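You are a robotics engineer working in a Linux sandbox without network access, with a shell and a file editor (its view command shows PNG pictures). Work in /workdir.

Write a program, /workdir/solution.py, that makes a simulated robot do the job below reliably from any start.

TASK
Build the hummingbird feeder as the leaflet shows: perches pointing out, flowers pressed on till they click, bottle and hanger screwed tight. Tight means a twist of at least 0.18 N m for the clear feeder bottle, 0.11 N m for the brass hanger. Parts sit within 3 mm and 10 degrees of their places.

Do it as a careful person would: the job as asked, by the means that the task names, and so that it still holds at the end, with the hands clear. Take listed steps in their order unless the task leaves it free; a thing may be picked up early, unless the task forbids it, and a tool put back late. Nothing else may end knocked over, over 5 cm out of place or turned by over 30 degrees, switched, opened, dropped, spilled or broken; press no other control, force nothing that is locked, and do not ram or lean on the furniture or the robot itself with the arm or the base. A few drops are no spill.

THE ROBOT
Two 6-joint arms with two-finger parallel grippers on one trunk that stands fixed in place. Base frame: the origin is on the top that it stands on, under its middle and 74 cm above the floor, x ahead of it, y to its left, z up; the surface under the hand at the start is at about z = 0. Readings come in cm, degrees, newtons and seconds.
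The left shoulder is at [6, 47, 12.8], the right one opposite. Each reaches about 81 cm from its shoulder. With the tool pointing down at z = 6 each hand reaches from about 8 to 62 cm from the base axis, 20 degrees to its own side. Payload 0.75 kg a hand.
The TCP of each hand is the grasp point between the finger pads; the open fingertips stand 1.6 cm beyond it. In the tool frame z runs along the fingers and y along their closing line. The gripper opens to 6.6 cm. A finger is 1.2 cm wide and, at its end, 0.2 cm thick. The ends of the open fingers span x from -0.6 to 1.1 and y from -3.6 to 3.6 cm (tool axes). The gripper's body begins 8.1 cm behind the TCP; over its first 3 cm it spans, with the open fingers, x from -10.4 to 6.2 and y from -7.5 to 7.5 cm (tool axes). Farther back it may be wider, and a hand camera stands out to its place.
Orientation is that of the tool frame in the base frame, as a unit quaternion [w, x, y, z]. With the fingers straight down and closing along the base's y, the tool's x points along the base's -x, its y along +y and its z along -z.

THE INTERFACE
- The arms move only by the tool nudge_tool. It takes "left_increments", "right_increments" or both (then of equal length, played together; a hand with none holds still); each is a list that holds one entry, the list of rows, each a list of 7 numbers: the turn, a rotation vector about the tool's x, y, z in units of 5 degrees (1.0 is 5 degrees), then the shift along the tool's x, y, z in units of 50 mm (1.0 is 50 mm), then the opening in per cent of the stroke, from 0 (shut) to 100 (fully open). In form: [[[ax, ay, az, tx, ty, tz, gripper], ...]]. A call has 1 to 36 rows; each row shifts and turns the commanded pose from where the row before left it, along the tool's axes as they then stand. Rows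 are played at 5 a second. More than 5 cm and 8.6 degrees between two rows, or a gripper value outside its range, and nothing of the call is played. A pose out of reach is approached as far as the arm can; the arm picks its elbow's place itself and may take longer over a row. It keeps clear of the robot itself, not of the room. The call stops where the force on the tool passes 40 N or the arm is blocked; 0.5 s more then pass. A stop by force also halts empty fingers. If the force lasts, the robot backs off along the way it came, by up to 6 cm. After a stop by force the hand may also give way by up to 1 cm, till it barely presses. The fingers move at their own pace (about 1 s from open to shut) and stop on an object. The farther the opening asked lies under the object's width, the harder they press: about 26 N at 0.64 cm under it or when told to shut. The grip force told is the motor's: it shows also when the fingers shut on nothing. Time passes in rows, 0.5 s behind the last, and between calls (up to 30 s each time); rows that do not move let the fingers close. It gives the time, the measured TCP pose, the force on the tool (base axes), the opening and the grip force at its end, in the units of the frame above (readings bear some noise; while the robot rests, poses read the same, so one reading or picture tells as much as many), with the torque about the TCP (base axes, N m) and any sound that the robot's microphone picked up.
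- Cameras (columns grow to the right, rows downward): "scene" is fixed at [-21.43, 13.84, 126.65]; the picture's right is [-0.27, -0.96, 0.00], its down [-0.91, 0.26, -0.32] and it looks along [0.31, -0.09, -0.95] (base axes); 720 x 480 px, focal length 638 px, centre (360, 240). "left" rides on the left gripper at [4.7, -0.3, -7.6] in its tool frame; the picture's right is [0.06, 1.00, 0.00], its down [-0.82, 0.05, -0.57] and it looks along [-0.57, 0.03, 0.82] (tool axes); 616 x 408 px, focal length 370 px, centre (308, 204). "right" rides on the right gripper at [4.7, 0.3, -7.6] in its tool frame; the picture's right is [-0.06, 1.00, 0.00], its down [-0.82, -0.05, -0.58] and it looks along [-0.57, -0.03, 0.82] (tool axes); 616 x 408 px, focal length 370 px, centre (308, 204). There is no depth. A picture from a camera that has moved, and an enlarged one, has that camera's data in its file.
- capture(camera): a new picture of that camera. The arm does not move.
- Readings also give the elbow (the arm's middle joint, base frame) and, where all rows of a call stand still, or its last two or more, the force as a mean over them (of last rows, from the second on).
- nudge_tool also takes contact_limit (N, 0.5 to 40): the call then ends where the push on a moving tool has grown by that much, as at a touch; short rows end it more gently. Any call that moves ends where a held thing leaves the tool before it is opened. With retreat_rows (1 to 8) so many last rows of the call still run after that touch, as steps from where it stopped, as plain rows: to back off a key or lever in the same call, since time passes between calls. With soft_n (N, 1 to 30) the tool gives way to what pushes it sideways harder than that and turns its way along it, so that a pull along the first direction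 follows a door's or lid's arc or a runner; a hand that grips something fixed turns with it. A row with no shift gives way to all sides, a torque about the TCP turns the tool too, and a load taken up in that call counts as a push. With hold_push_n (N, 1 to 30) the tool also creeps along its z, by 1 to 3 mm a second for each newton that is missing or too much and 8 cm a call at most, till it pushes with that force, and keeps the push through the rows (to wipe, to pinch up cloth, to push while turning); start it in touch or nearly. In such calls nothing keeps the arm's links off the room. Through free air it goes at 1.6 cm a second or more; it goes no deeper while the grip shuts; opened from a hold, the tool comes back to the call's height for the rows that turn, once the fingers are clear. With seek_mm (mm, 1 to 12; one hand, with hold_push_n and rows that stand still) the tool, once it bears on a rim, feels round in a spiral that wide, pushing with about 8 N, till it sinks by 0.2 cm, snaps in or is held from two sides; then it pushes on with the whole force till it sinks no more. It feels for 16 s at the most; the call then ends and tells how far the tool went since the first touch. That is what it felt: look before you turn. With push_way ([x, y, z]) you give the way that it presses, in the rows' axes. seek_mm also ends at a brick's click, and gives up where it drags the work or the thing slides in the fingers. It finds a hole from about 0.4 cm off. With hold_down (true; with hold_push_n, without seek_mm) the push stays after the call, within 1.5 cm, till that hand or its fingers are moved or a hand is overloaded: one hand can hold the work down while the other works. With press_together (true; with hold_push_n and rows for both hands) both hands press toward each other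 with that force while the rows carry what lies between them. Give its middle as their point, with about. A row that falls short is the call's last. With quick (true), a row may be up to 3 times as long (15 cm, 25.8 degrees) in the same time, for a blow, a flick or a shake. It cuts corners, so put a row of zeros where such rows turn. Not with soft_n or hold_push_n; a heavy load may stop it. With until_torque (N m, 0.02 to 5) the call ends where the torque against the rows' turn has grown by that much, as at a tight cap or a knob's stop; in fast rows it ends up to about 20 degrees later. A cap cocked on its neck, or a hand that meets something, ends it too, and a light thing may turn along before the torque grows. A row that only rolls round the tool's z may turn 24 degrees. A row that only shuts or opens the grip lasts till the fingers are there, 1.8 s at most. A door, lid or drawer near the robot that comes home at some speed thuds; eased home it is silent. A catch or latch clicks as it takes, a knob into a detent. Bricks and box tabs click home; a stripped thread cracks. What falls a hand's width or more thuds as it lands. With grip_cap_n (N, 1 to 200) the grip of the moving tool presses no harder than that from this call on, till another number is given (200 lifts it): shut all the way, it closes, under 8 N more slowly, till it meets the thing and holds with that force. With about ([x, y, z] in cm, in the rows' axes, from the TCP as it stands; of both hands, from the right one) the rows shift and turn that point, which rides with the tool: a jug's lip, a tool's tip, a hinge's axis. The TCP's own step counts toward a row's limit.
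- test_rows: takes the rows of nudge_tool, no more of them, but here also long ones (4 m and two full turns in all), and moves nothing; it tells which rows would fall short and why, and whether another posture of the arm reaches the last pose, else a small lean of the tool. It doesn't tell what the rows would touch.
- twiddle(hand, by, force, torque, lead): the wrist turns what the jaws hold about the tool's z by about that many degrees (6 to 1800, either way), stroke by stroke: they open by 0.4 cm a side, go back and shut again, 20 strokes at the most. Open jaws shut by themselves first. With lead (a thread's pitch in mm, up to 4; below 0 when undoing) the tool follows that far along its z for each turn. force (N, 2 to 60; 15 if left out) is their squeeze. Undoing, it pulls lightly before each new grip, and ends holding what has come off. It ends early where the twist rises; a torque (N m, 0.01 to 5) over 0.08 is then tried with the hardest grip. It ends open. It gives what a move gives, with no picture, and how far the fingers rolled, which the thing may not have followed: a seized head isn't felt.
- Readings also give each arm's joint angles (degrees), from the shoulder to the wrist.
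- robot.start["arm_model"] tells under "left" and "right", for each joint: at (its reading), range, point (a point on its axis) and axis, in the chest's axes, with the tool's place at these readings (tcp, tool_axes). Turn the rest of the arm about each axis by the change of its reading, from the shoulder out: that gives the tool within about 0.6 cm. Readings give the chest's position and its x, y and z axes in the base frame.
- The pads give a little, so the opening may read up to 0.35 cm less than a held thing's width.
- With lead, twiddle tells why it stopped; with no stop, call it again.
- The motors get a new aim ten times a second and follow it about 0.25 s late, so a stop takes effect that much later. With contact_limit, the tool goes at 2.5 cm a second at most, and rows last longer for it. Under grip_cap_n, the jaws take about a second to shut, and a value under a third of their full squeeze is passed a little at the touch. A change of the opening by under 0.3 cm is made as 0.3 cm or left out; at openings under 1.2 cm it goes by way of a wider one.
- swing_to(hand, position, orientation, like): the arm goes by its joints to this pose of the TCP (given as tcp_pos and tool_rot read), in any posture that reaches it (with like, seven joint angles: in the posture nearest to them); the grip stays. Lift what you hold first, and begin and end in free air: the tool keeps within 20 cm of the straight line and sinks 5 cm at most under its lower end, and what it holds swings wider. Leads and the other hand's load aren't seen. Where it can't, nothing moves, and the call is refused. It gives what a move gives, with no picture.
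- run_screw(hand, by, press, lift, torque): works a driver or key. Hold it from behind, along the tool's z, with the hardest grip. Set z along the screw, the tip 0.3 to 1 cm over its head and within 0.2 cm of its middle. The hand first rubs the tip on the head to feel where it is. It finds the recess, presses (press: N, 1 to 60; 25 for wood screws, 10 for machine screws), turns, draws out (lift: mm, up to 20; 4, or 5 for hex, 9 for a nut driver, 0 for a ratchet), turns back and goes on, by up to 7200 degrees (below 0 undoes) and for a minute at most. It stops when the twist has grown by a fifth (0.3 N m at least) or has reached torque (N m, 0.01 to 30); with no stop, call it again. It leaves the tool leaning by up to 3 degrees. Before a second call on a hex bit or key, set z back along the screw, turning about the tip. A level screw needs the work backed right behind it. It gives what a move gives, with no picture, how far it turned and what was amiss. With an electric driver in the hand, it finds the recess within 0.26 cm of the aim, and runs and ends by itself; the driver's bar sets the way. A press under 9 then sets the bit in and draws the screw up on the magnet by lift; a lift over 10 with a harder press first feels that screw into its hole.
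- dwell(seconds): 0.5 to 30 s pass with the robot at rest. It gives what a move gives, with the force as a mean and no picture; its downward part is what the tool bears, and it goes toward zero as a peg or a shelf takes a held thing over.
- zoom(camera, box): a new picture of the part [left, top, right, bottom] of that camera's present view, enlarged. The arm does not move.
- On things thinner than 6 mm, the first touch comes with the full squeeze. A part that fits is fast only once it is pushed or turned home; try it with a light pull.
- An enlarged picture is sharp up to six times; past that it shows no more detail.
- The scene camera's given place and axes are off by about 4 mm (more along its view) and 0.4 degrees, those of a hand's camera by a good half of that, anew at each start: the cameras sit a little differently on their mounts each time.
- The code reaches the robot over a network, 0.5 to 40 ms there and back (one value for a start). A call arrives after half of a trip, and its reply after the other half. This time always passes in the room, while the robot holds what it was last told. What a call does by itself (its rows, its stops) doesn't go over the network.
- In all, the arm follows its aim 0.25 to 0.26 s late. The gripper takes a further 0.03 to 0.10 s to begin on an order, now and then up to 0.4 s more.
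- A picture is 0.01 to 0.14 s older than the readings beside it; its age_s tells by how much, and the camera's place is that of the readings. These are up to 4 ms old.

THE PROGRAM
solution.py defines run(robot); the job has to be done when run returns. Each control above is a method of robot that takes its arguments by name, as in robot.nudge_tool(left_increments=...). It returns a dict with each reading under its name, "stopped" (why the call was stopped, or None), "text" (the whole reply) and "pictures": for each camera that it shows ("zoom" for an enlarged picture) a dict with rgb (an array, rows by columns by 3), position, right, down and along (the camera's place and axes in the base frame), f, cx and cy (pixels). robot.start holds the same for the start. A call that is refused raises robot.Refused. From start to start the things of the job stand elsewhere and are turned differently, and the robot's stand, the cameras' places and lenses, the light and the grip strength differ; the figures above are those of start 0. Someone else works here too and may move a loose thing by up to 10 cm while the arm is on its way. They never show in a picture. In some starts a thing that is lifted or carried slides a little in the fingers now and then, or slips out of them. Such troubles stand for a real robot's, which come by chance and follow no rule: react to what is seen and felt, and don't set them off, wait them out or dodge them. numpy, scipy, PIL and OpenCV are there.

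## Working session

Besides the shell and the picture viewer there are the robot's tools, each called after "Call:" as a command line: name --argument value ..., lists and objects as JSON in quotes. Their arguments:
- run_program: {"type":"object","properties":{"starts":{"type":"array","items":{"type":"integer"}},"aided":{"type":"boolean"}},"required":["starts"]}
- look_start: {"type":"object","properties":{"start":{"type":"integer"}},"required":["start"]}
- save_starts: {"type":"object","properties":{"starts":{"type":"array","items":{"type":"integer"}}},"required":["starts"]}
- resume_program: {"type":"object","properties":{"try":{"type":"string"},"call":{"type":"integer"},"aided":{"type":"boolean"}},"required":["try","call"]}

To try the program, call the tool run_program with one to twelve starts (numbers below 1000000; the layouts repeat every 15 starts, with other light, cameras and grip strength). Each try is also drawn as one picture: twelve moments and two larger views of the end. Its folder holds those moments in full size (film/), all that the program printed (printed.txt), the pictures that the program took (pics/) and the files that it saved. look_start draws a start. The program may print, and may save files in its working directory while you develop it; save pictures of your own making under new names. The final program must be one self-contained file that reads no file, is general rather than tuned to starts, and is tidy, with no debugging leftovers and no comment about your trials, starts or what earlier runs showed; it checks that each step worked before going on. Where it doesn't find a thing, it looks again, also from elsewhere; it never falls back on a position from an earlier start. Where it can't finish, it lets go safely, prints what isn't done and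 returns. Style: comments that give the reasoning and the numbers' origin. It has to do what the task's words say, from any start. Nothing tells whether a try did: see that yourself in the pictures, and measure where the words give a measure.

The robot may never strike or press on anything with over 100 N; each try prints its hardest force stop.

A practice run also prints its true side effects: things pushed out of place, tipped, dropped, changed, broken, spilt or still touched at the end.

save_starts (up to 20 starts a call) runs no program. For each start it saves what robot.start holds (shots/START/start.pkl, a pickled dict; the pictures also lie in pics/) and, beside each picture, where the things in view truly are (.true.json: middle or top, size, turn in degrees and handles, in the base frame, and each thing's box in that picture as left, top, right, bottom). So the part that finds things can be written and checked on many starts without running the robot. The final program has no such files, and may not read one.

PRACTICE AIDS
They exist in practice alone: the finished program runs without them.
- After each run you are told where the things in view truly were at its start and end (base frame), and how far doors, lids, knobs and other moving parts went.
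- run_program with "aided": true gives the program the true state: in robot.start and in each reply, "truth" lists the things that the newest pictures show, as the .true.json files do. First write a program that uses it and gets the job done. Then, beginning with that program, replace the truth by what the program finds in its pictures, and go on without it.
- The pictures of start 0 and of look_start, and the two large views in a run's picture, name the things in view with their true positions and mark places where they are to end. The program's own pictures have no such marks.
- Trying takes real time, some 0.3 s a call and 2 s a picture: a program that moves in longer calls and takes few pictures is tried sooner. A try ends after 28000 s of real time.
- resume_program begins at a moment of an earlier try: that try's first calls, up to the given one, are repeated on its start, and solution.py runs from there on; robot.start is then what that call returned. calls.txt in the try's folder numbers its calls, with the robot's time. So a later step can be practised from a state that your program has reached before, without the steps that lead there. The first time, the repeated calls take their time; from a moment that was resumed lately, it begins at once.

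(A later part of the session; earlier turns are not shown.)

View /workdir/dev/m2.png

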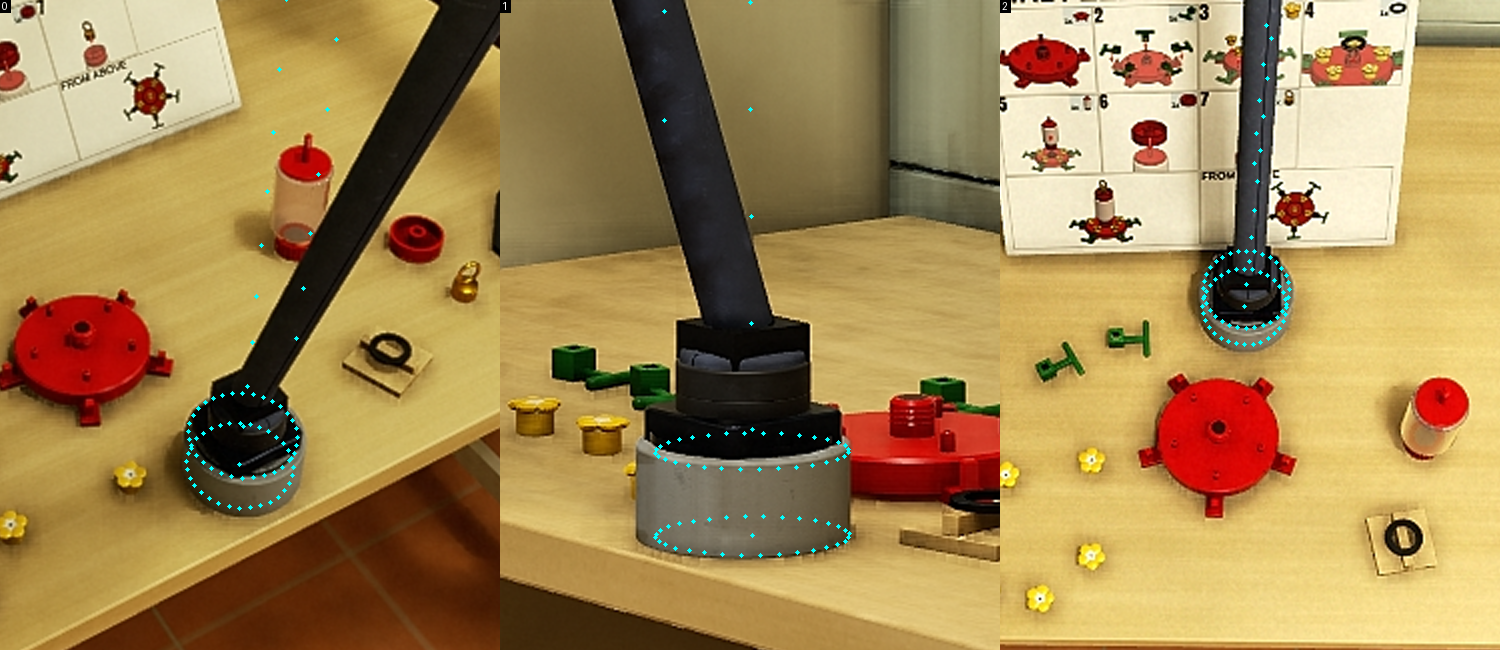

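```bash
cd /workdir; ls; ls src dev runs; cat src/a_geom.py
```

```text
dev
pics
runs
shots
solution.py
src
start0
dev:
g1.py
g2.py
g3.py
g4.py
geofit.py
k1.pkl
k1.py
k2.py
k3.py
m1.png
m2.png
mont.py
vlib.py
x1.py
x2.py
x3.py
x4.py
xlib.py

runs:
002_start0
003_start0
004_start0
005_start11
005_start13
005_start3
005_start8
006_start18
006_start3
006_start4

src:
a_geom.py
b_vision.py
c_parts.py
import cv2
import numpy as np
from scipy.optimize import least_squares
from scipy.spatial import ConvexHull
from scipy.spatial.transform import Rotation

DEG = np.pi / 180
EX, EY, EZ = np.eye(3)


# ----------------------------------------------------------------------------
# Poses: 4 x 4 matrices, lengths in cm, angles in radians unless marked.
# ----------------------------------------------------------------------------

def rot(vector):
    return cv2.Rodrigues(np.asarray(vector, float))[0]


def rotvec(matrix):
    return Rotation.from_matrix(matrix).as_rotvec()


def pose(position=(0, 0, 0), axes=None):
    out = np.eye(4)
    out[:3, 3] = position
    if axes is not None:
        out[:3, :3] = axes
    return out


def upright(x, y, z=0.0, yaw=0.0):
    return pose((x, y, z), rot((0, 0, yaw)))


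def inv(frame):
    return pose(-frame[:3, :3].T @ frame[:3, 3], frame[:3, :3].T)


def apply(frame, points):
    return np.asarray(points) @ frame[:3, :3].T + frame[:3, 3]


def step(change):
    """The pose for a small change (shift, turn); offset() is its inverse."""
    return pose(change[:3], rot(change[3:]))


def offset(start, end):
    change = inv(start) @ end
    return np.r_[change[:3, 3], rotvec(change[:3, :3])]


def yaw_of(frame):
    return np.arctan2(frame[1, 0], frame[0, 0])


def tilt_of(frame):
    return np.arccos(np.clip(frame[2, 2], -1, 1))


def wrap(angle, period=2 * np.pi):
    return (angle + period / 2) % period - period / 2


def heading(angle):
    return np.array([np.cos(angle), np.sin(angle), 0.0])


def norm(vector):
    return np.linalg.norm(vector, axis=-1)


def skew(v):
    return np.array([[0, -v[2], v[1]], [v[2], 0, -v[0]], [-v[1], v[0], 0]])
```

```bash
cd /workdir; cat src/b_vision.py; cat src/c_parts.py
```

```text
# ----------------------------------------------------------------------------
# Seeing: a part is a set of convex solids whose edges are fitted to a picture.
# ----------------------------------------------------------------------------

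NOTHING, RED, GREEN, YELLOW, DARK, WHITE, BRASS, CLEAR, HOLE = range(9)


class Solid:
    """The convex hull of some points. With creases, its inner edges count too."""

    def __init__(self, points, colour, creases=False, edges=True):
        self.points, self.colour = np.asarray(points, float), colour
        hull = ConvexHull(self.points)
        _, first, face = np.unique(hull.equations.round(4) + 0.0, axis=0,
                                   return_index=True, return_inverse=True)
        self.planes, face = hull.equations[first], face.ravel()
        self.edges = np.array([
            [*np.delete(corners, k), face[i], face[j]]
            for i, corners in enumerate(hull.simplices) if edges
            for k, j in enumerate(hull.neighbors[i]) if j > i and face[i] != face[j]],
            int).reshape(-1, 4)
        normals = self.planes[self.edges[:, 2:], :3]
        self.sharp = creases & ((normals[:, 0] * normals[:, 1]).sum(1) < 0.5)
        self.middle = self.points.mean(0)
        self.radius = norm(self.points - self.middle).max()

    def entry(self, eye, rays):
        """At what multiple of each ray from the eye it enters the solid (inf: never)."""
        out = np.full(len(rays), np.inf)
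        near = norm(np.cross(rays, self.middle - eye)) < self.radius * norm(rays)
        if near.any():
            slope = rays[near] @ self.planes[:, :3].T
            slope[slope == 0] = 1e-12
            reach = -(self.planes[:, :3] @ eye + self.planes[:, 3]) / slope
            enter = np.where(slope < 0, reach, 0).max(1)
            leave = np.where(slope > 0, reach, np.inf).min(1)
            out[near] = np.where(enter < leave, enter, np.inf)
        return out


def block(xs, ys, zs, frame=np.eye(4)):
    return apply(frame, [(x, y, z) for x in xs for y in ys for z in zs])


def lathe(profile, sides=24, frame=np.eye(4)):
    """The points of a turned shape, from its (radius, height) profile."""
    turn = np.arange(sides) * 2 * np.pi / sides
    return apply(frame, np.vstack([np.c_[r * np.cos(turn), r * np.sin(turn), np.full(sides, z)]
                                   for r, z in profile]))


def cast(bodies, rays):
    """Depth multiple and colour of what rays from the camera meet first among (solids, pose)."""
    depth, colour = np.full(len(rays), np.inf), np.full(len(rays), NOTHING)
    for solids, frame in bodies:
        eye, local = inv(frame)[:3, 3], rays @ frame[:3, :3]
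        for solid in solids:
            entry = solid.entry(eye, local)
            colour[entry < depth] = solid.colour
            depth = np.minimum(depth, entry)
    return depth, colour


def ramp(value, low, high):
    return np.clip((value - low) / (high - low), 0, 1)


def likeness(rgb, colour):
    """How much white-balanced pixels look like a colour, from 0 to 1.

    Ratios are used, so that shade matters little. After balancing, the wooden
    top has green / red = 0.83 and blue / red = 0.45; in deep shade 0.7 and 0.3.
    """
    r, g, b = np.moveaxis(rgb + 2.0, -1, 0)
    top = np.maximum(r, g)
    if colour == RED:  # a sheen makes it pink, but green and blue stay alike
        return ramp((r - g) / (np.abs(g - b) + 0.12 * r + 6), 0.9, 1.7) * ramp(r, 22, 36)
    if colour == GREEN:
        return ramp(g / r, 0.88, 1.1) * ramp(g / b, 1.25, 1.6) * ramp(g, 7, 14)
    if colour in (YELLOW, BRASS):
        return ramp(b / r, 0.3, 0.12) * ramp(g / r, 0.33, 0.48) * ramp(g / r, 1.1, 1.0) * ramp(r, 45, 75)
    if colour == DARK:
        return ramp(top, 75, 45)
    if colour == HOLE:
        return ramp(top, 190, 110)
    if colour == WHITE:
        return ramp(b / top, 0.58, 0.72) * ramp(g / r, 0.75, 0.85) * ramp(top, 70, 110)
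    return np.ones_like(r)


class View:
    """One picture, with its pinhole model and the camera pose that came with it."""

    def __init__(self, picture, gain=1.0):
        self.rgb = picture["rgb"].astype(np.float32) * np.float32(gain)
        self.height, self.width = self.rgb.shape[:2]
        self.f, self.centre = picture["f"], np.array([picture["cx"], picture["cy"]]) - 0.5
        axes = np.column_stack([picture["right"], picture["down"], picture["along"]])
        self.told = pose(picture["position"], Rotation.from_matrix(axes).as_matrix())

    def project(self, points):
        return self.centre + self.f * points[..., :2] / np.maximum(points[..., 2:], 1e-3)

    def rays(self, pixels):
        pixels = np.asarray(pixels, float)
        return np.concatenate([(pixels - self.centre) / self.f, np.ones_like(pixels[..., :1])], -1)

    def inside(self, pixels, margin=0):
        return ((pixels >= margin) & (pixels <= [self.width - 1 - margin, self.height - 1 - margin])).all(-1)

    def sample(self, pixels):
        flat = pixels.reshape(len(pixels), -1, 2).astype(np.float32)
        return cv2.remap(self.rgb, flat[..., 0], flat[..., 1], cv2.INTER_LINEAR,
                         borderMode=cv2.BORDER_REPLICATE).reshape(*pixels.shape[:-1], 3)


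class Outline:
    """Points on those edges of a posed part that a view ought to show."""

    def __init__(self, view, solids, frame, others=(), spacing=4.0):
        eye = inv(frame)[:3, 3]
        ends, sides, inner, colour, source = [], [], [], [], []
        for index, solid in enumerate(solids):
            facing = (solid.planes[:, :3] @ eye + solid.planes[:, 3] > 0)[solid.edges[:, 2:]]
            crease = facing.all(1) & solid.sharp
            shown = crease | (facing.sum(1) == 1)
            ends.append(solid.points[solid.edges[shown, :2]])
            inner.append(crease[shown])
            sides.append(np.tile(solid.middle, (shown.sum(), 1)))
            colour.append(np.full(shown.sum(), solid.colour))
            source.append(np.c_[np.full(shown.sum(), index), solid.edges[shown, :2]])
        ends, sides, inner, colour, source = map(np.concatenate, (ends, sides, inner, colour, source))
        seen = apply(frame, ends)
        run = np.diff(view.project(seen), axis=1)[:, 0]
        length = norm(run) * (seen[..., 2].min(1) > 1.0)
        count = np.minimum(np.ceil(length / spacing), 150).astype(int)
        edge = np.repeat(np.arange(len(ends)), count)
        part = (np.arange(len(edge)) - (np.cumsum(count) - count)[edge] + 0.5) / count[edge]
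        points = ends[edge, 0] + part[:, None] * (ends[edge, 1] - ends[edge, 0])
        seen = apply(frame, points)
        pixels = view.project(seen)
        normals = run[edge] @ np.array([[0.0, 1.0], [-1.0, 0.0]]) / length[edge, None]
        normals *= np.sign(((pixels - view.project(apply(frame, sides[edge]))) * normals).sum(1) + 1e-9)[:, None]

        # An edge counts if the rays just beside it get as far as it does, and
        # if it is more than a seam where one solid runs into its neighbour.
        keep = np.flatnonzero(view.inside(pixels, 3))
        bodies = [(solids, frame), *others]
        depth, behind = cast(bodies, view.rays(pixels[keep] + 0.6 * normals[keep]))
        gap = depth - seen[keep, 2]
        differs = behind != colour[edge[keep]]
        good = np.where(inner[edge[keep]], gap > -0.12, gap > np.where(differs, -0.12, 0.25))
        if others:
            for side in (-2.5, 2.5):
                depth = cast(others, view.rays(pixels[keep] + side * normals[keep]))[0]
                good &= depth > seen[keep, 2]
        keep, edge = keep[good], edge[keep[good]]
        self.points, self.pixels, self.normals = points[keep], pixels[keep], normals[keep]
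        self.colour, self.faint = colour[edge], inner[edge] | ~differs[good]
        self.weight = np.minimum(length[edge] / count[edge] / spacing, 1) * np.where(self.faint, 0.35, 1)
        self.source, self.part = source[edge], part[keep]

    def match(self, view, reach):
        """How far along its normal (px) the picture shows each point's edge, and how surely."""
        if not len(self.points):
            return np.zeros(0), np.zeros(0)
        half, pad = int(2 * reach), 5  # in steps of half a pixel
        along = np.arange(-half - pad, half + pad + 1) / 2
        line = self.pixels[:, None] + along[:, None] * self.normals[:, None]
        beside = self.normals[:, None, ::-1] * (1, -1)
        rgb = (view.sample(line - beside) + view.sample(line) + view.sample(line + beside)) / 3
        slope = norm(rgb[:, 2:] - rgb[:, :-2])[:, pad - 2:2 - pad]
        peak = (slope[:, 1:-1] >= slope[:, :-2]) & (slope[:, 1:-1] > slope[:, 2:])
        before, after = rgb[:, pad - 4:-pad - 4], rgb[:, pad + 4:4 - pad]
        score = np.zeros(peak.shape)
        for colour in np.unique(self.colour):
            rows = self.colour == colour
            within, beyond = likeness(before[rows], colour), likeness(after[rows], colour)
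            if colour == HOLE:
                border = ramp(after[rows].max(-1) / (before[rows].max(-1) + 5), 1.1, 1.5)
            else:
                border = np.where(self.faint[rows, None] | (colour == CLEAR), beyond, ramp(within - beyond, 0.1, 0.6))
            score[rows] = within * border
        strength = slope[:, 1:-1] / (slope[:, 1:-1] + 6 + 0.04 * (before + after).max(-1))
        score *= peak * strength * view.inside(line[:, pad:-pad], 1)
        best = (score * np.exp(-0.5 * (along[pad:-pad] / (0.8 * reach)) ** 2)).argmax(1)
        rows = np.arange(len(best))
        a, b, c = (slope[rows, best + k] for k in range(3))
        shift = along[pad + best] + 0.25 * np.clip((a - c) / np.minimum(a - 2 * b + c, -1e-6), -1, 1)
        return shift, ramp(score[rows, best], 0.12, 0.45)

    def jacobian(self, view, frame):
        """Pixels along the normals for a small change of the part's pose, in its own axes."""
        seen = apply(frame, self.points)
        pull = np.c_[self.normals, -(self.normals * seen[:, :2]).sum(1) / seen[:, 2]]
        pull = (pull * view.f / seen[:, 2:]) @ frame[:3, :3]
        return np.c_[pull, np.cross(self.points, pull)]


class Fit:
    """A part's pose in a view: starts at a guess that is good to the given spread.

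    The spread is a covariance, or six deviations, in the part's own axes.
    quality is the share of its strong edges that the picture shows in place;
    info is the inverse covariance that the picture alone gives.
    """

    # Neighbouring edge points err together, so each counts as one of 1.5 px.
    NOISE = 1.5

    def __init__(self, view, solids, guess, spread, others=(), reaches=(12, 8, 5, 3, 2.5), start=None):
        spread = np.asarray(spread, float)
        prior = np.linalg.inv(spread if spread.ndim == 2 else np.diag(spread ** 2))
        self.frame = guess if start is None else start
        self.info, self.quality, self.support = np.zeros((6, 6)), 0.0, 0.0
        for reach in reaches:
            outline = Outline(view, solids, self.frame, others, 4.0 if reach < 6 else 6.0)
            if outline.weight.sum() < 4:
                self.quality = self.support = 0.0
                return
            shift, sure = outline.match(view, reach)
            jacobian, drift = outline.jacobian(view, self.frame), offset(guess, self.frame)
            change = np.zeros(6)
            for scale in np.array([1, 0.6, 0.4, 0.28, 0.22, 0.22]) * reach:
                miss = shift - jacobian @ change
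                weight = outline.weight * sure / (1 + (miss / scale) ** 2) ** 2 / self.NOISE ** 2
                self.info = jacobian.T @ (weight[:, None] * jacobian)
                change = np.linalg.solve(self.info + prior, jacobian.T @ (weight * shift) - prior @ drift)
            self.frame = self.frame @ step(change)
        strong = outline.weight * np.where(outline.faint, 0.3, 1)
        self.support = float((strong * sure * (np.abs(shift - jacobian @ change) < 1.2)).sum())
        self.quality = self.support / strong.sum()
        self.covariance = np.linalg.inv(self.info + prior)


# ----------------------------------------------------------------------------
# The parts. Sizes were measured in enlarged pictures; each origin is on the
# part's own axis, at its underside.
# ----------------------------------------------------------------------------

FIFTH = 72 * DEG
DECK_Z, NECK_Z = 2.2, 4.0                  # the base's flat top, and its neck's
PEG_R, PEG_Z, TAB_Z = 7.3, 2.2, 0.75       # square pegs, on tabs round the rim
NIPPLE_R, NIPPLE_Z = 4.6, 3.2
STUD_Z, LID_Z = 14.2, 11.1                 # on the bottle


def spot(radius, z, frame=np.eye(4), sides=16):
    """A hole, seen as a dark disc on the face that it opens into."""
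    return Solid(lathe([(radius, z), (radius, z + 0.01)], sides, frame), HOLE)


def make_base():
    solids = [Solid(lathe([(5.7, 0.05), (6.2, 0.49), (6.2, 1.97), (5.98, DECK_Z)], 72), RED),
              Solid(lathe([(1.11, DECK_Z), (1.11, 3.6), (0.76, NECK_Z)]), RED),
              spot(0.74, NECK_Z, sides=24)]
    for k in range(5):
        ray = upright(0, 0, 0, k * FIFTH)
        nipple = ray @ pose((NIPPLE_R, 0, 0))
        solids += [Solid(block((5.9, 8.28), (-0.88, 0.88), (0.06, TAB_Z - 0.02), ray), RED),
                   Solid(block((PEG_R - 0.35, PEG_R + 0.35), (-0.35, 0.35), (TAB_Z - 0.02, PEG_Z), ray), RED, True),
                   Solid(lathe([(0.345, DECK_Z), (0.345, 3.0), (0.16, NIPPLE_Z)], 12, nipple), RED),
                   spot(0.148, NIPPLE_Z, nipple, 12)]
    return solids


def make_perch():
    """The stem runs along x, from the square sleeve to the bar."""
    bar = [(0.355 * np.cos(a), end * (1.8 + 0.355 * np.sin(a))) for end in (-1, 1) for a in (0, 0.5, 1, 1.4)]
    return [Solid(block((-0.77, 0.77), (-0.77, 0.77), (0, 1.59)), GREEN, True),
            Solid(block((-0.39, 0.39), (-0.39, 0.39), (1.59, 1.6)), HOLE),
            Solid(block((0.77, 3.14), (-0.32, 0.32), (0.07, 0.55)), GREEN),
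            Solid(lathe(bar, 12, pose((3.14, 0, 0.36), rot((np.pi / 2, 0, 0)))), GREEN)]


def make_flower():
    """One petal lies along x."""
    petal = [(0.5, 1.35), (0.5, 1.55), (0.25, 1.6)]
    return [Solid(lathe([(0.96, 0), (0.96, 1.35)]), YELLOW),
            Solid(lathe([(0.75, 1.35), (0.75, 1.52)]), WHITE, edges=False), spot(0.148, 1.52, sides=12),
            *(Solid(lathe(petal, 16, pose(0.866 * heading(k * FIFTH))), YELLOW) for k in range(5))]


def make_hanger():
    """The ring stands in the x-z plane."""
    tube = lathe([(0.22, 0)], 6, pose((1.124, 0, 0)))
    cuts = [apply(pose((0, 0, 2.85), rot((0, k * 30 * DEG, 0))), tube) for k in range(13)]
    return [Solid(lathe([(1.22, 0), (1.22, 1.44), (0.3, 1.8)]), BRASS),
            *(Solid(np.vstack(cuts[k:k + 2]), BRASS) for k in range(12))]


def make_gasket():
    sector = [(1.2, 0), (1.9, 0), (1.2, 0.39), (1.9, 0.39)]
    cuts = [np.array([(*(r * heading(k * 15 * DEG))[:2], z) for r, z in sector]) for k in range(25)]
    return [Solid(np.vstack(cuts[k:k + 2]), DARK) for k in range(24)]


def make_bottle():
    return [Solid(lathe([(2.07, 0), (2.07, 1.42)], 32), RED),
            Solid(lathe([(2.5, 10.55), (2.5, 11.04), (2.38, LID_Z)], 48), RED),
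            Solid(lathe([(0.39, LID_Z), (0.39, 14.04), (0.23, STUD_Z)], 16), RED)]


def make_cup():
    return [Solid(lathe([(2.44, 0), (2.69, 0.21), (2.69, 2.0)], 48), RED),
            spot(2.4, 1.995, sides=48), spot(0.45, 2.0, sides=20)]


MODEL = dict(base=make_base(), perch=make_perch(), flower=make_flower(), gasket=make_gasket(),
             bottle=make_bottle(), cup=make_cup(), hanger=make_hanger())
```

```bash
cd /workdir; cat dev/xlib.py dev/vlib.py dev/mont.py; cat dev/k3.py; cat dev/geofit.py
```

```text
import numpy as np, pickle, time, os
from scipy.spatial.transform import Rotation as Rot
np.set_printoptions(precision=2, suppress=True, linewidth=160)
LOG=[]
def quatR(q): return Rot.from_quat([q[1],q[2],q[3],q[0]]).as_matrix()
def rv(v): return Rot.from_rotvec(np.radians(v)).as_matrix()
def down(yaw,pitch=0,roll=0):
    # yaw: azimuth of the tool's -x (the way the camera looks); pitch>0 turns the camera toward straight down
    return rv([0,0,yaw])@np.diag([-1.,1,-1])@rv([0,pitch,0])@rv([roll,0,0])
class Arm:
    def __init__(s,robot,side):
        s.r=robot;s.side=side;s.take(robot.start);s.cp=s.p.copy();s.cR=s.R.copy();s.g=100
    def take(s,r):
        k=s.side+'_'
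        s.p=np.array(r[k+'tcp_pos']);s.R=quatR(r[k+'tool_rot']);s.q=np.array(r[k+'joint angles']);s.F=np.array(r[k+'ft_force']);s.M=np.array(r[k+'moment']);s.w=r[k+'gripper_width'];s.last=r
    def rows(s,p,R,g=None,step=3.,astep=7.,n=None):
        g=s.g if g is None else g
        d=np.array(p,float)-s.cp; w=Rot.from_matrix(s.cR.T@R).as_rotvec()
        n=n or int(max(1,np.ceil(np.linalg.norm(d)/step),np.ceil(np.degrees(np.linalg.norm(w))/astep)))
        out=[];Rk=s.cR
        for i in range(n):
            out.append([*(np.degrees(w)/n/5),*(Rk.T@d/n/5),g]);Rk=Rk@Rot.from_rotvec(w/n).as_matrix()
        s.cp=np.array(p,float);s.cR=R.copy();s.g=g
        return [[float(x) for x in r] for r in out]
    def play(s,rows,**kw):
        for i in range(0,len(rows),36):
            r=s.r.nudge_tool(**{s.side+'_increments':[rows[i:i+36]]},**kw);s.take(r)
            LOG.append(dict(side=s.side,cp=s.cp.copy(),cR=s.cR.copy(),kw=kw,r={k:v for k,v in r.items() if k!='pictures'}))
            if r['stopped']: print('STOP',r['stopped']);break
        return r
    def go(s,p,R=None,g=None,step=3.,astep=7.,n=None,**kw):
        return s.play(s.rows(p,s.cR if R is None else R,g,step,astep,n),**kw)
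    def err(s):
        return s.p-s.cp, np.degrees(Rot.from_matrix(s.R@s.cR.T).as_rotvec())
    def show(s,t=''):
        e=s.err();print(t,s.side,'cmd',s.cp,'err',e[0],e[1],'q',s.q,'F',s.F,'w',s.w)
    def snap(s,tag,box=None,cam=None):
        cam=cam or s.side
        r=s.r.zoom(camera=cam,box=box) if box else s.r.capture(camera=cam)
        pic=r['pictures']['zoom' if box else cam]
        LOG.append(dict(side=s.side,tag=tag,cam=cam,pic=pic,cp=s.cp.copy(),cR=s.cR.copy(),p=s.p,R=s.R,q=s.q,w=s.w,r={k:v for k,v in r.items() if k!='pictures'}))
        return pic
def save(): pickle.dump(LOG,open('log.pkl','wb'))
import pickle,sys,glob
sys.path.insert(0,'/workdir/dev')
from mont import mont
from PIL import Image
def load(*names,g=None):
    for n in names:
        f=glob.glob(f'/workdir/src/{n}*.py')[0]; exec(compile(open(f).read(),f,'exec'),g)
    g['np'].set_printoptions(precision=2,suppress=True,linewidth=170)
def overlay(g,view,solids,frame,others=(),scale=2,crop=True,pad=25,img=None,size=None):
    cv2=g['cv2'];np=g['np']
    o=g['Outline'](view,solids,frame,others,3.0);sh,su=o.match(view,2.5)
    im=np.clip(view.rgb,0,255).astype(np.uint8)
    x0=y0=0
    if crop and len(o.pixels):
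        x0,y0=np.maximum(o.pixels.min(0)-pad,0).astype(int);x1,y1=(o.pixels.max(0)+pad).astype(int);im=im[y0:y1,x0:x1]
    if size: scale=min(size[0]/im.shape[1],size[1]/im.shape[0])
    im=cv2.resize(im,None,fx=scale,fy=scale,interpolation=cv2.INTER_CUBIC) if img is None else np.array(img)
    for p,s,u,f in zip(o.pixels,sh,su,o.faint):
        q=((p-[x0,y0]+.5)*scale-.5)*16
        col=((0,255,255) if not f else (80,140,255)) if u>.3 and abs(s)<1.2 else (255,255,255) if not f else (255,0,255)
        cv2.circle(im,(int(q[0]),int(q[1])),14,col,-1,cv2.LINE_AA,4)
    return Image.fromarray(im)
def log(run): return pickle.load(open(glob.glob(f'/workdir/runs/{run}*/log.pkl')[0],'rb'))
import sys
from PIL import Image, ImageDraw
def mont(files,out,cols,w=None,labels=None):
    ims=[Image.open(f).convert('RGB') if isinstance(f,str) else f for f in files]
    if w: ims=[i.resize((w,int(i.height*w/i.width)),Image.LANCZOS) for i in ims]
    W=max(i.width for i in ims);H=max(i.height for i in ims)
    rows=(len(ims)+cols-1)//cols
    M=Image.new('RGB',(W*cols,H*rows))
    d=ImageDraw.Draw(M)
    for k,i in enumerate(ims):
        M.paste(i,((k%cols)*W,(k//cols)*H))
        t=labels[k] if labels else (files[k].split('/')[-1] if isinstance(files[k],str) else str(k))
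        d.rectangle([(k%cols)*W,(k//cols)*H,(k%cols)*W+6*len(t)+4,(k//cols)*H+12],fill=(0,0,0))
        d.text(((k%cols)*W+2,(k//cols)*H),t,fill=(255,255,255))
    M.save(out)
if __name__=='__main__':
    mont(sys.argv[4:],sys.argv[1],int(sys.argv[2]),int(sys.argv[3]) or None)
from k2 import *
def quatR(q): return Rotation.from_quat([q[1],q[2],q[3],q[0]]).as_matrix()
def ik(ch,T,q):
    for _ in range(8):
        F,P,A=ch.fk(q);J=np.r_[np.cross(A,F[:3,3]-P).T,A.T];q=q+np.linalg.solve(J,np.r_[T[:3,3]-F[:3,3],rotvec(T[:3,:3]@F[:3,:3].T)])
    return q
if __name__=='__main__':
  for run in ('006_start3','006_start4','006_start18'):
    L=log(run);st=L[0]['start']
    for side in ('left','right'):
        ch=Chain(st['arm_model'][side],np.array(st['chest position']));prev=None;rows=[]
        for e in L[1:]:
            if 'pic' in e or e['side']!=side: continue
            r=e['r'];q=np.delete(r[side+'_joint angles'],2)*DEG
            qr=ik(ch,pose(r[side+'_tcp_pos'],quatR(r[side+'_tool_rot'])),q);qc=ik(ch,pose(e['cp'],e['cR']),q)
            if prev is not None: rows.append((qc-prev,qc-qr,torque(*ch.fk(q))))
            prev=qc
        mv,lag,tau=map(np.array,zip(*rows));mv/=DEG;lag/=DEG
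        out=[]
        for j in range(6):
            m=np.abs(mv[:,j])>1.5;s=np.sign(mv[m,j]);A=np.c_[np.ones(m.sum()),s];c=np.linalg.lstsq(A,lag[m,j],rcond=None)[0]
            out.append('%5.2f±%.2f(%.2f)'%(*c,(lag[m,j]-A@c).std()))
        print(run,side[0],*out)
  for j in (1,2,4):
    m=np.abs(mv[:,j])>1.5;print(j,np.c_[mv[m,j],lag[m,j],tau[m,j]][:22].T)
from vlib import *
load('a','b',g=globals())
def geofit(make,par,free,items,iters=(10,6,4,3,2.5,2.5)):
    """make(par)->[(points,colour,creases)]; items=[(view,guess,spread)]"""
    par=dict(par);frames=[it[1] for it in items]
    for reach in iters:
        raw=make(par);solids=[Solid(*r) for r in raw]
        n=len(free);N=n+6*len(items);H=np.zeros((N,N));b=np.zeros(N);H[:n,:n]+=np.eye(n)/.1**2
        dpts=[]
        for k in free:
            p2=dict(par);p2[k]+=1e-3;dpts.append([(np.array(r2[0])-np.array(r[0]))/1e-3 for r2,r in zip(make(p2),raw)])
        for i,(v,g,sp) in enumerate(items):
            f=Fit(v,solids,g,sp,reaches=(reach*2,reach*1.4,reach) if reach<10 else (30,22,16,12,10),start=frames[i]);frames[i]=f.frame
            o=Outline(v,solids,f.frame);sh,su=o.match(v,reach);J=o.jacobian(v,f.frame)
            G=np.array([[ (d[s][a]*(1-t)+d[s][c]*t)@J[m,:3] for d in dpts] for m,((s,a,c),t) in enumerate(zip(o.source,o.part))])
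            w=o.weight*su/(1+(sh/(.5*reach))**2)**2/1.5**2
            A=np.zeros((len(sh),N));A[:,:n]=G;A[:,n+6*i:n+6*i+6]=J
            H+=A.T@(w[:,None]*A);b+=A.T@(w*sh)
            P=np.diag(1/np.array(sp)**2);sl=slice(n+6*i,n+6*i+6);H[sl,sl]+=P;b[sl]-=P@offset(g,f.frame)
            if reach==iters[-1]: print('%.2f'%f.quality,end=' ')
        x=np.linalg.solve(H,b)
        for k,d in zip(free,x): par[k]+=d
        frames=[f@step(x[n+6*i:n+6*i+6]) for i,f in enumerate(frames)]
    sd=np.sqrt(np.diag(np.linalg.inv(H)))
    print();print({k:'%.3f(%.3f)'%(par[k],s) for k,s in zip(free,sd)})
    return par,frames,[Solid(*r) for r in make(par)]
def scene_items(name,runs=('005_start3','005_start8','005_start11','005_start13'),dx=0,z=0):
    out=[]
    for r in runs:
        for e in log(r):
            if e.get('tag')==name:
                v=View(e['pic']);t=e['thing'];W=upright(*t['centre'][:2],z,t['yaw']*DEG)@pose((dx,0,0))
                out.append((v,inv(v.told)@W,[.5,.5,.4,.4*DEG,.4*DEG,2*DEG]))
    return out
def coarse(items,colour,make,par):
    # shift the guess so that the silhouettes overlap
    out=[]
    for v,g,sp in items:
        m=np.zeros(v.rgb.shape[:2],np.float32)
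        for r in make(par):
            cv2.fillConvexPoly(m,cv2.convexHull(v.project(apply(g,r[0])).astype(np.int32)),1)
        L=likeness(v.rgb,colour).astype(np.float32)-.3
        R=100;Lp=cv2.copyMakeBorder(L,R,R,R,R,cv2.BORDER_CONSTANT,value=0)
        c=cv2.matchTemplate(Lp,m,cv2.TM_CCORR);y,x=np.unravel_index(c.argmax(),c.shape)
        g=g.copy();g[:2,3]+=np.array([x-R,y-R])*g[2,3]/v.f
        out.append((v,g,sp))
    return out
def hand_items(run,tag,W,sp=[1,1,1,4*DEG,4*DEG,4*DEG],sel=None):
    es=[e for e in log(run) if e.get('tag')==tag]
    if sel is not None: es=[es[i] for i in sel]
    return [(v,inv(v.told)@W,sp) for v in (View(e['pic']) for e in es)]
```

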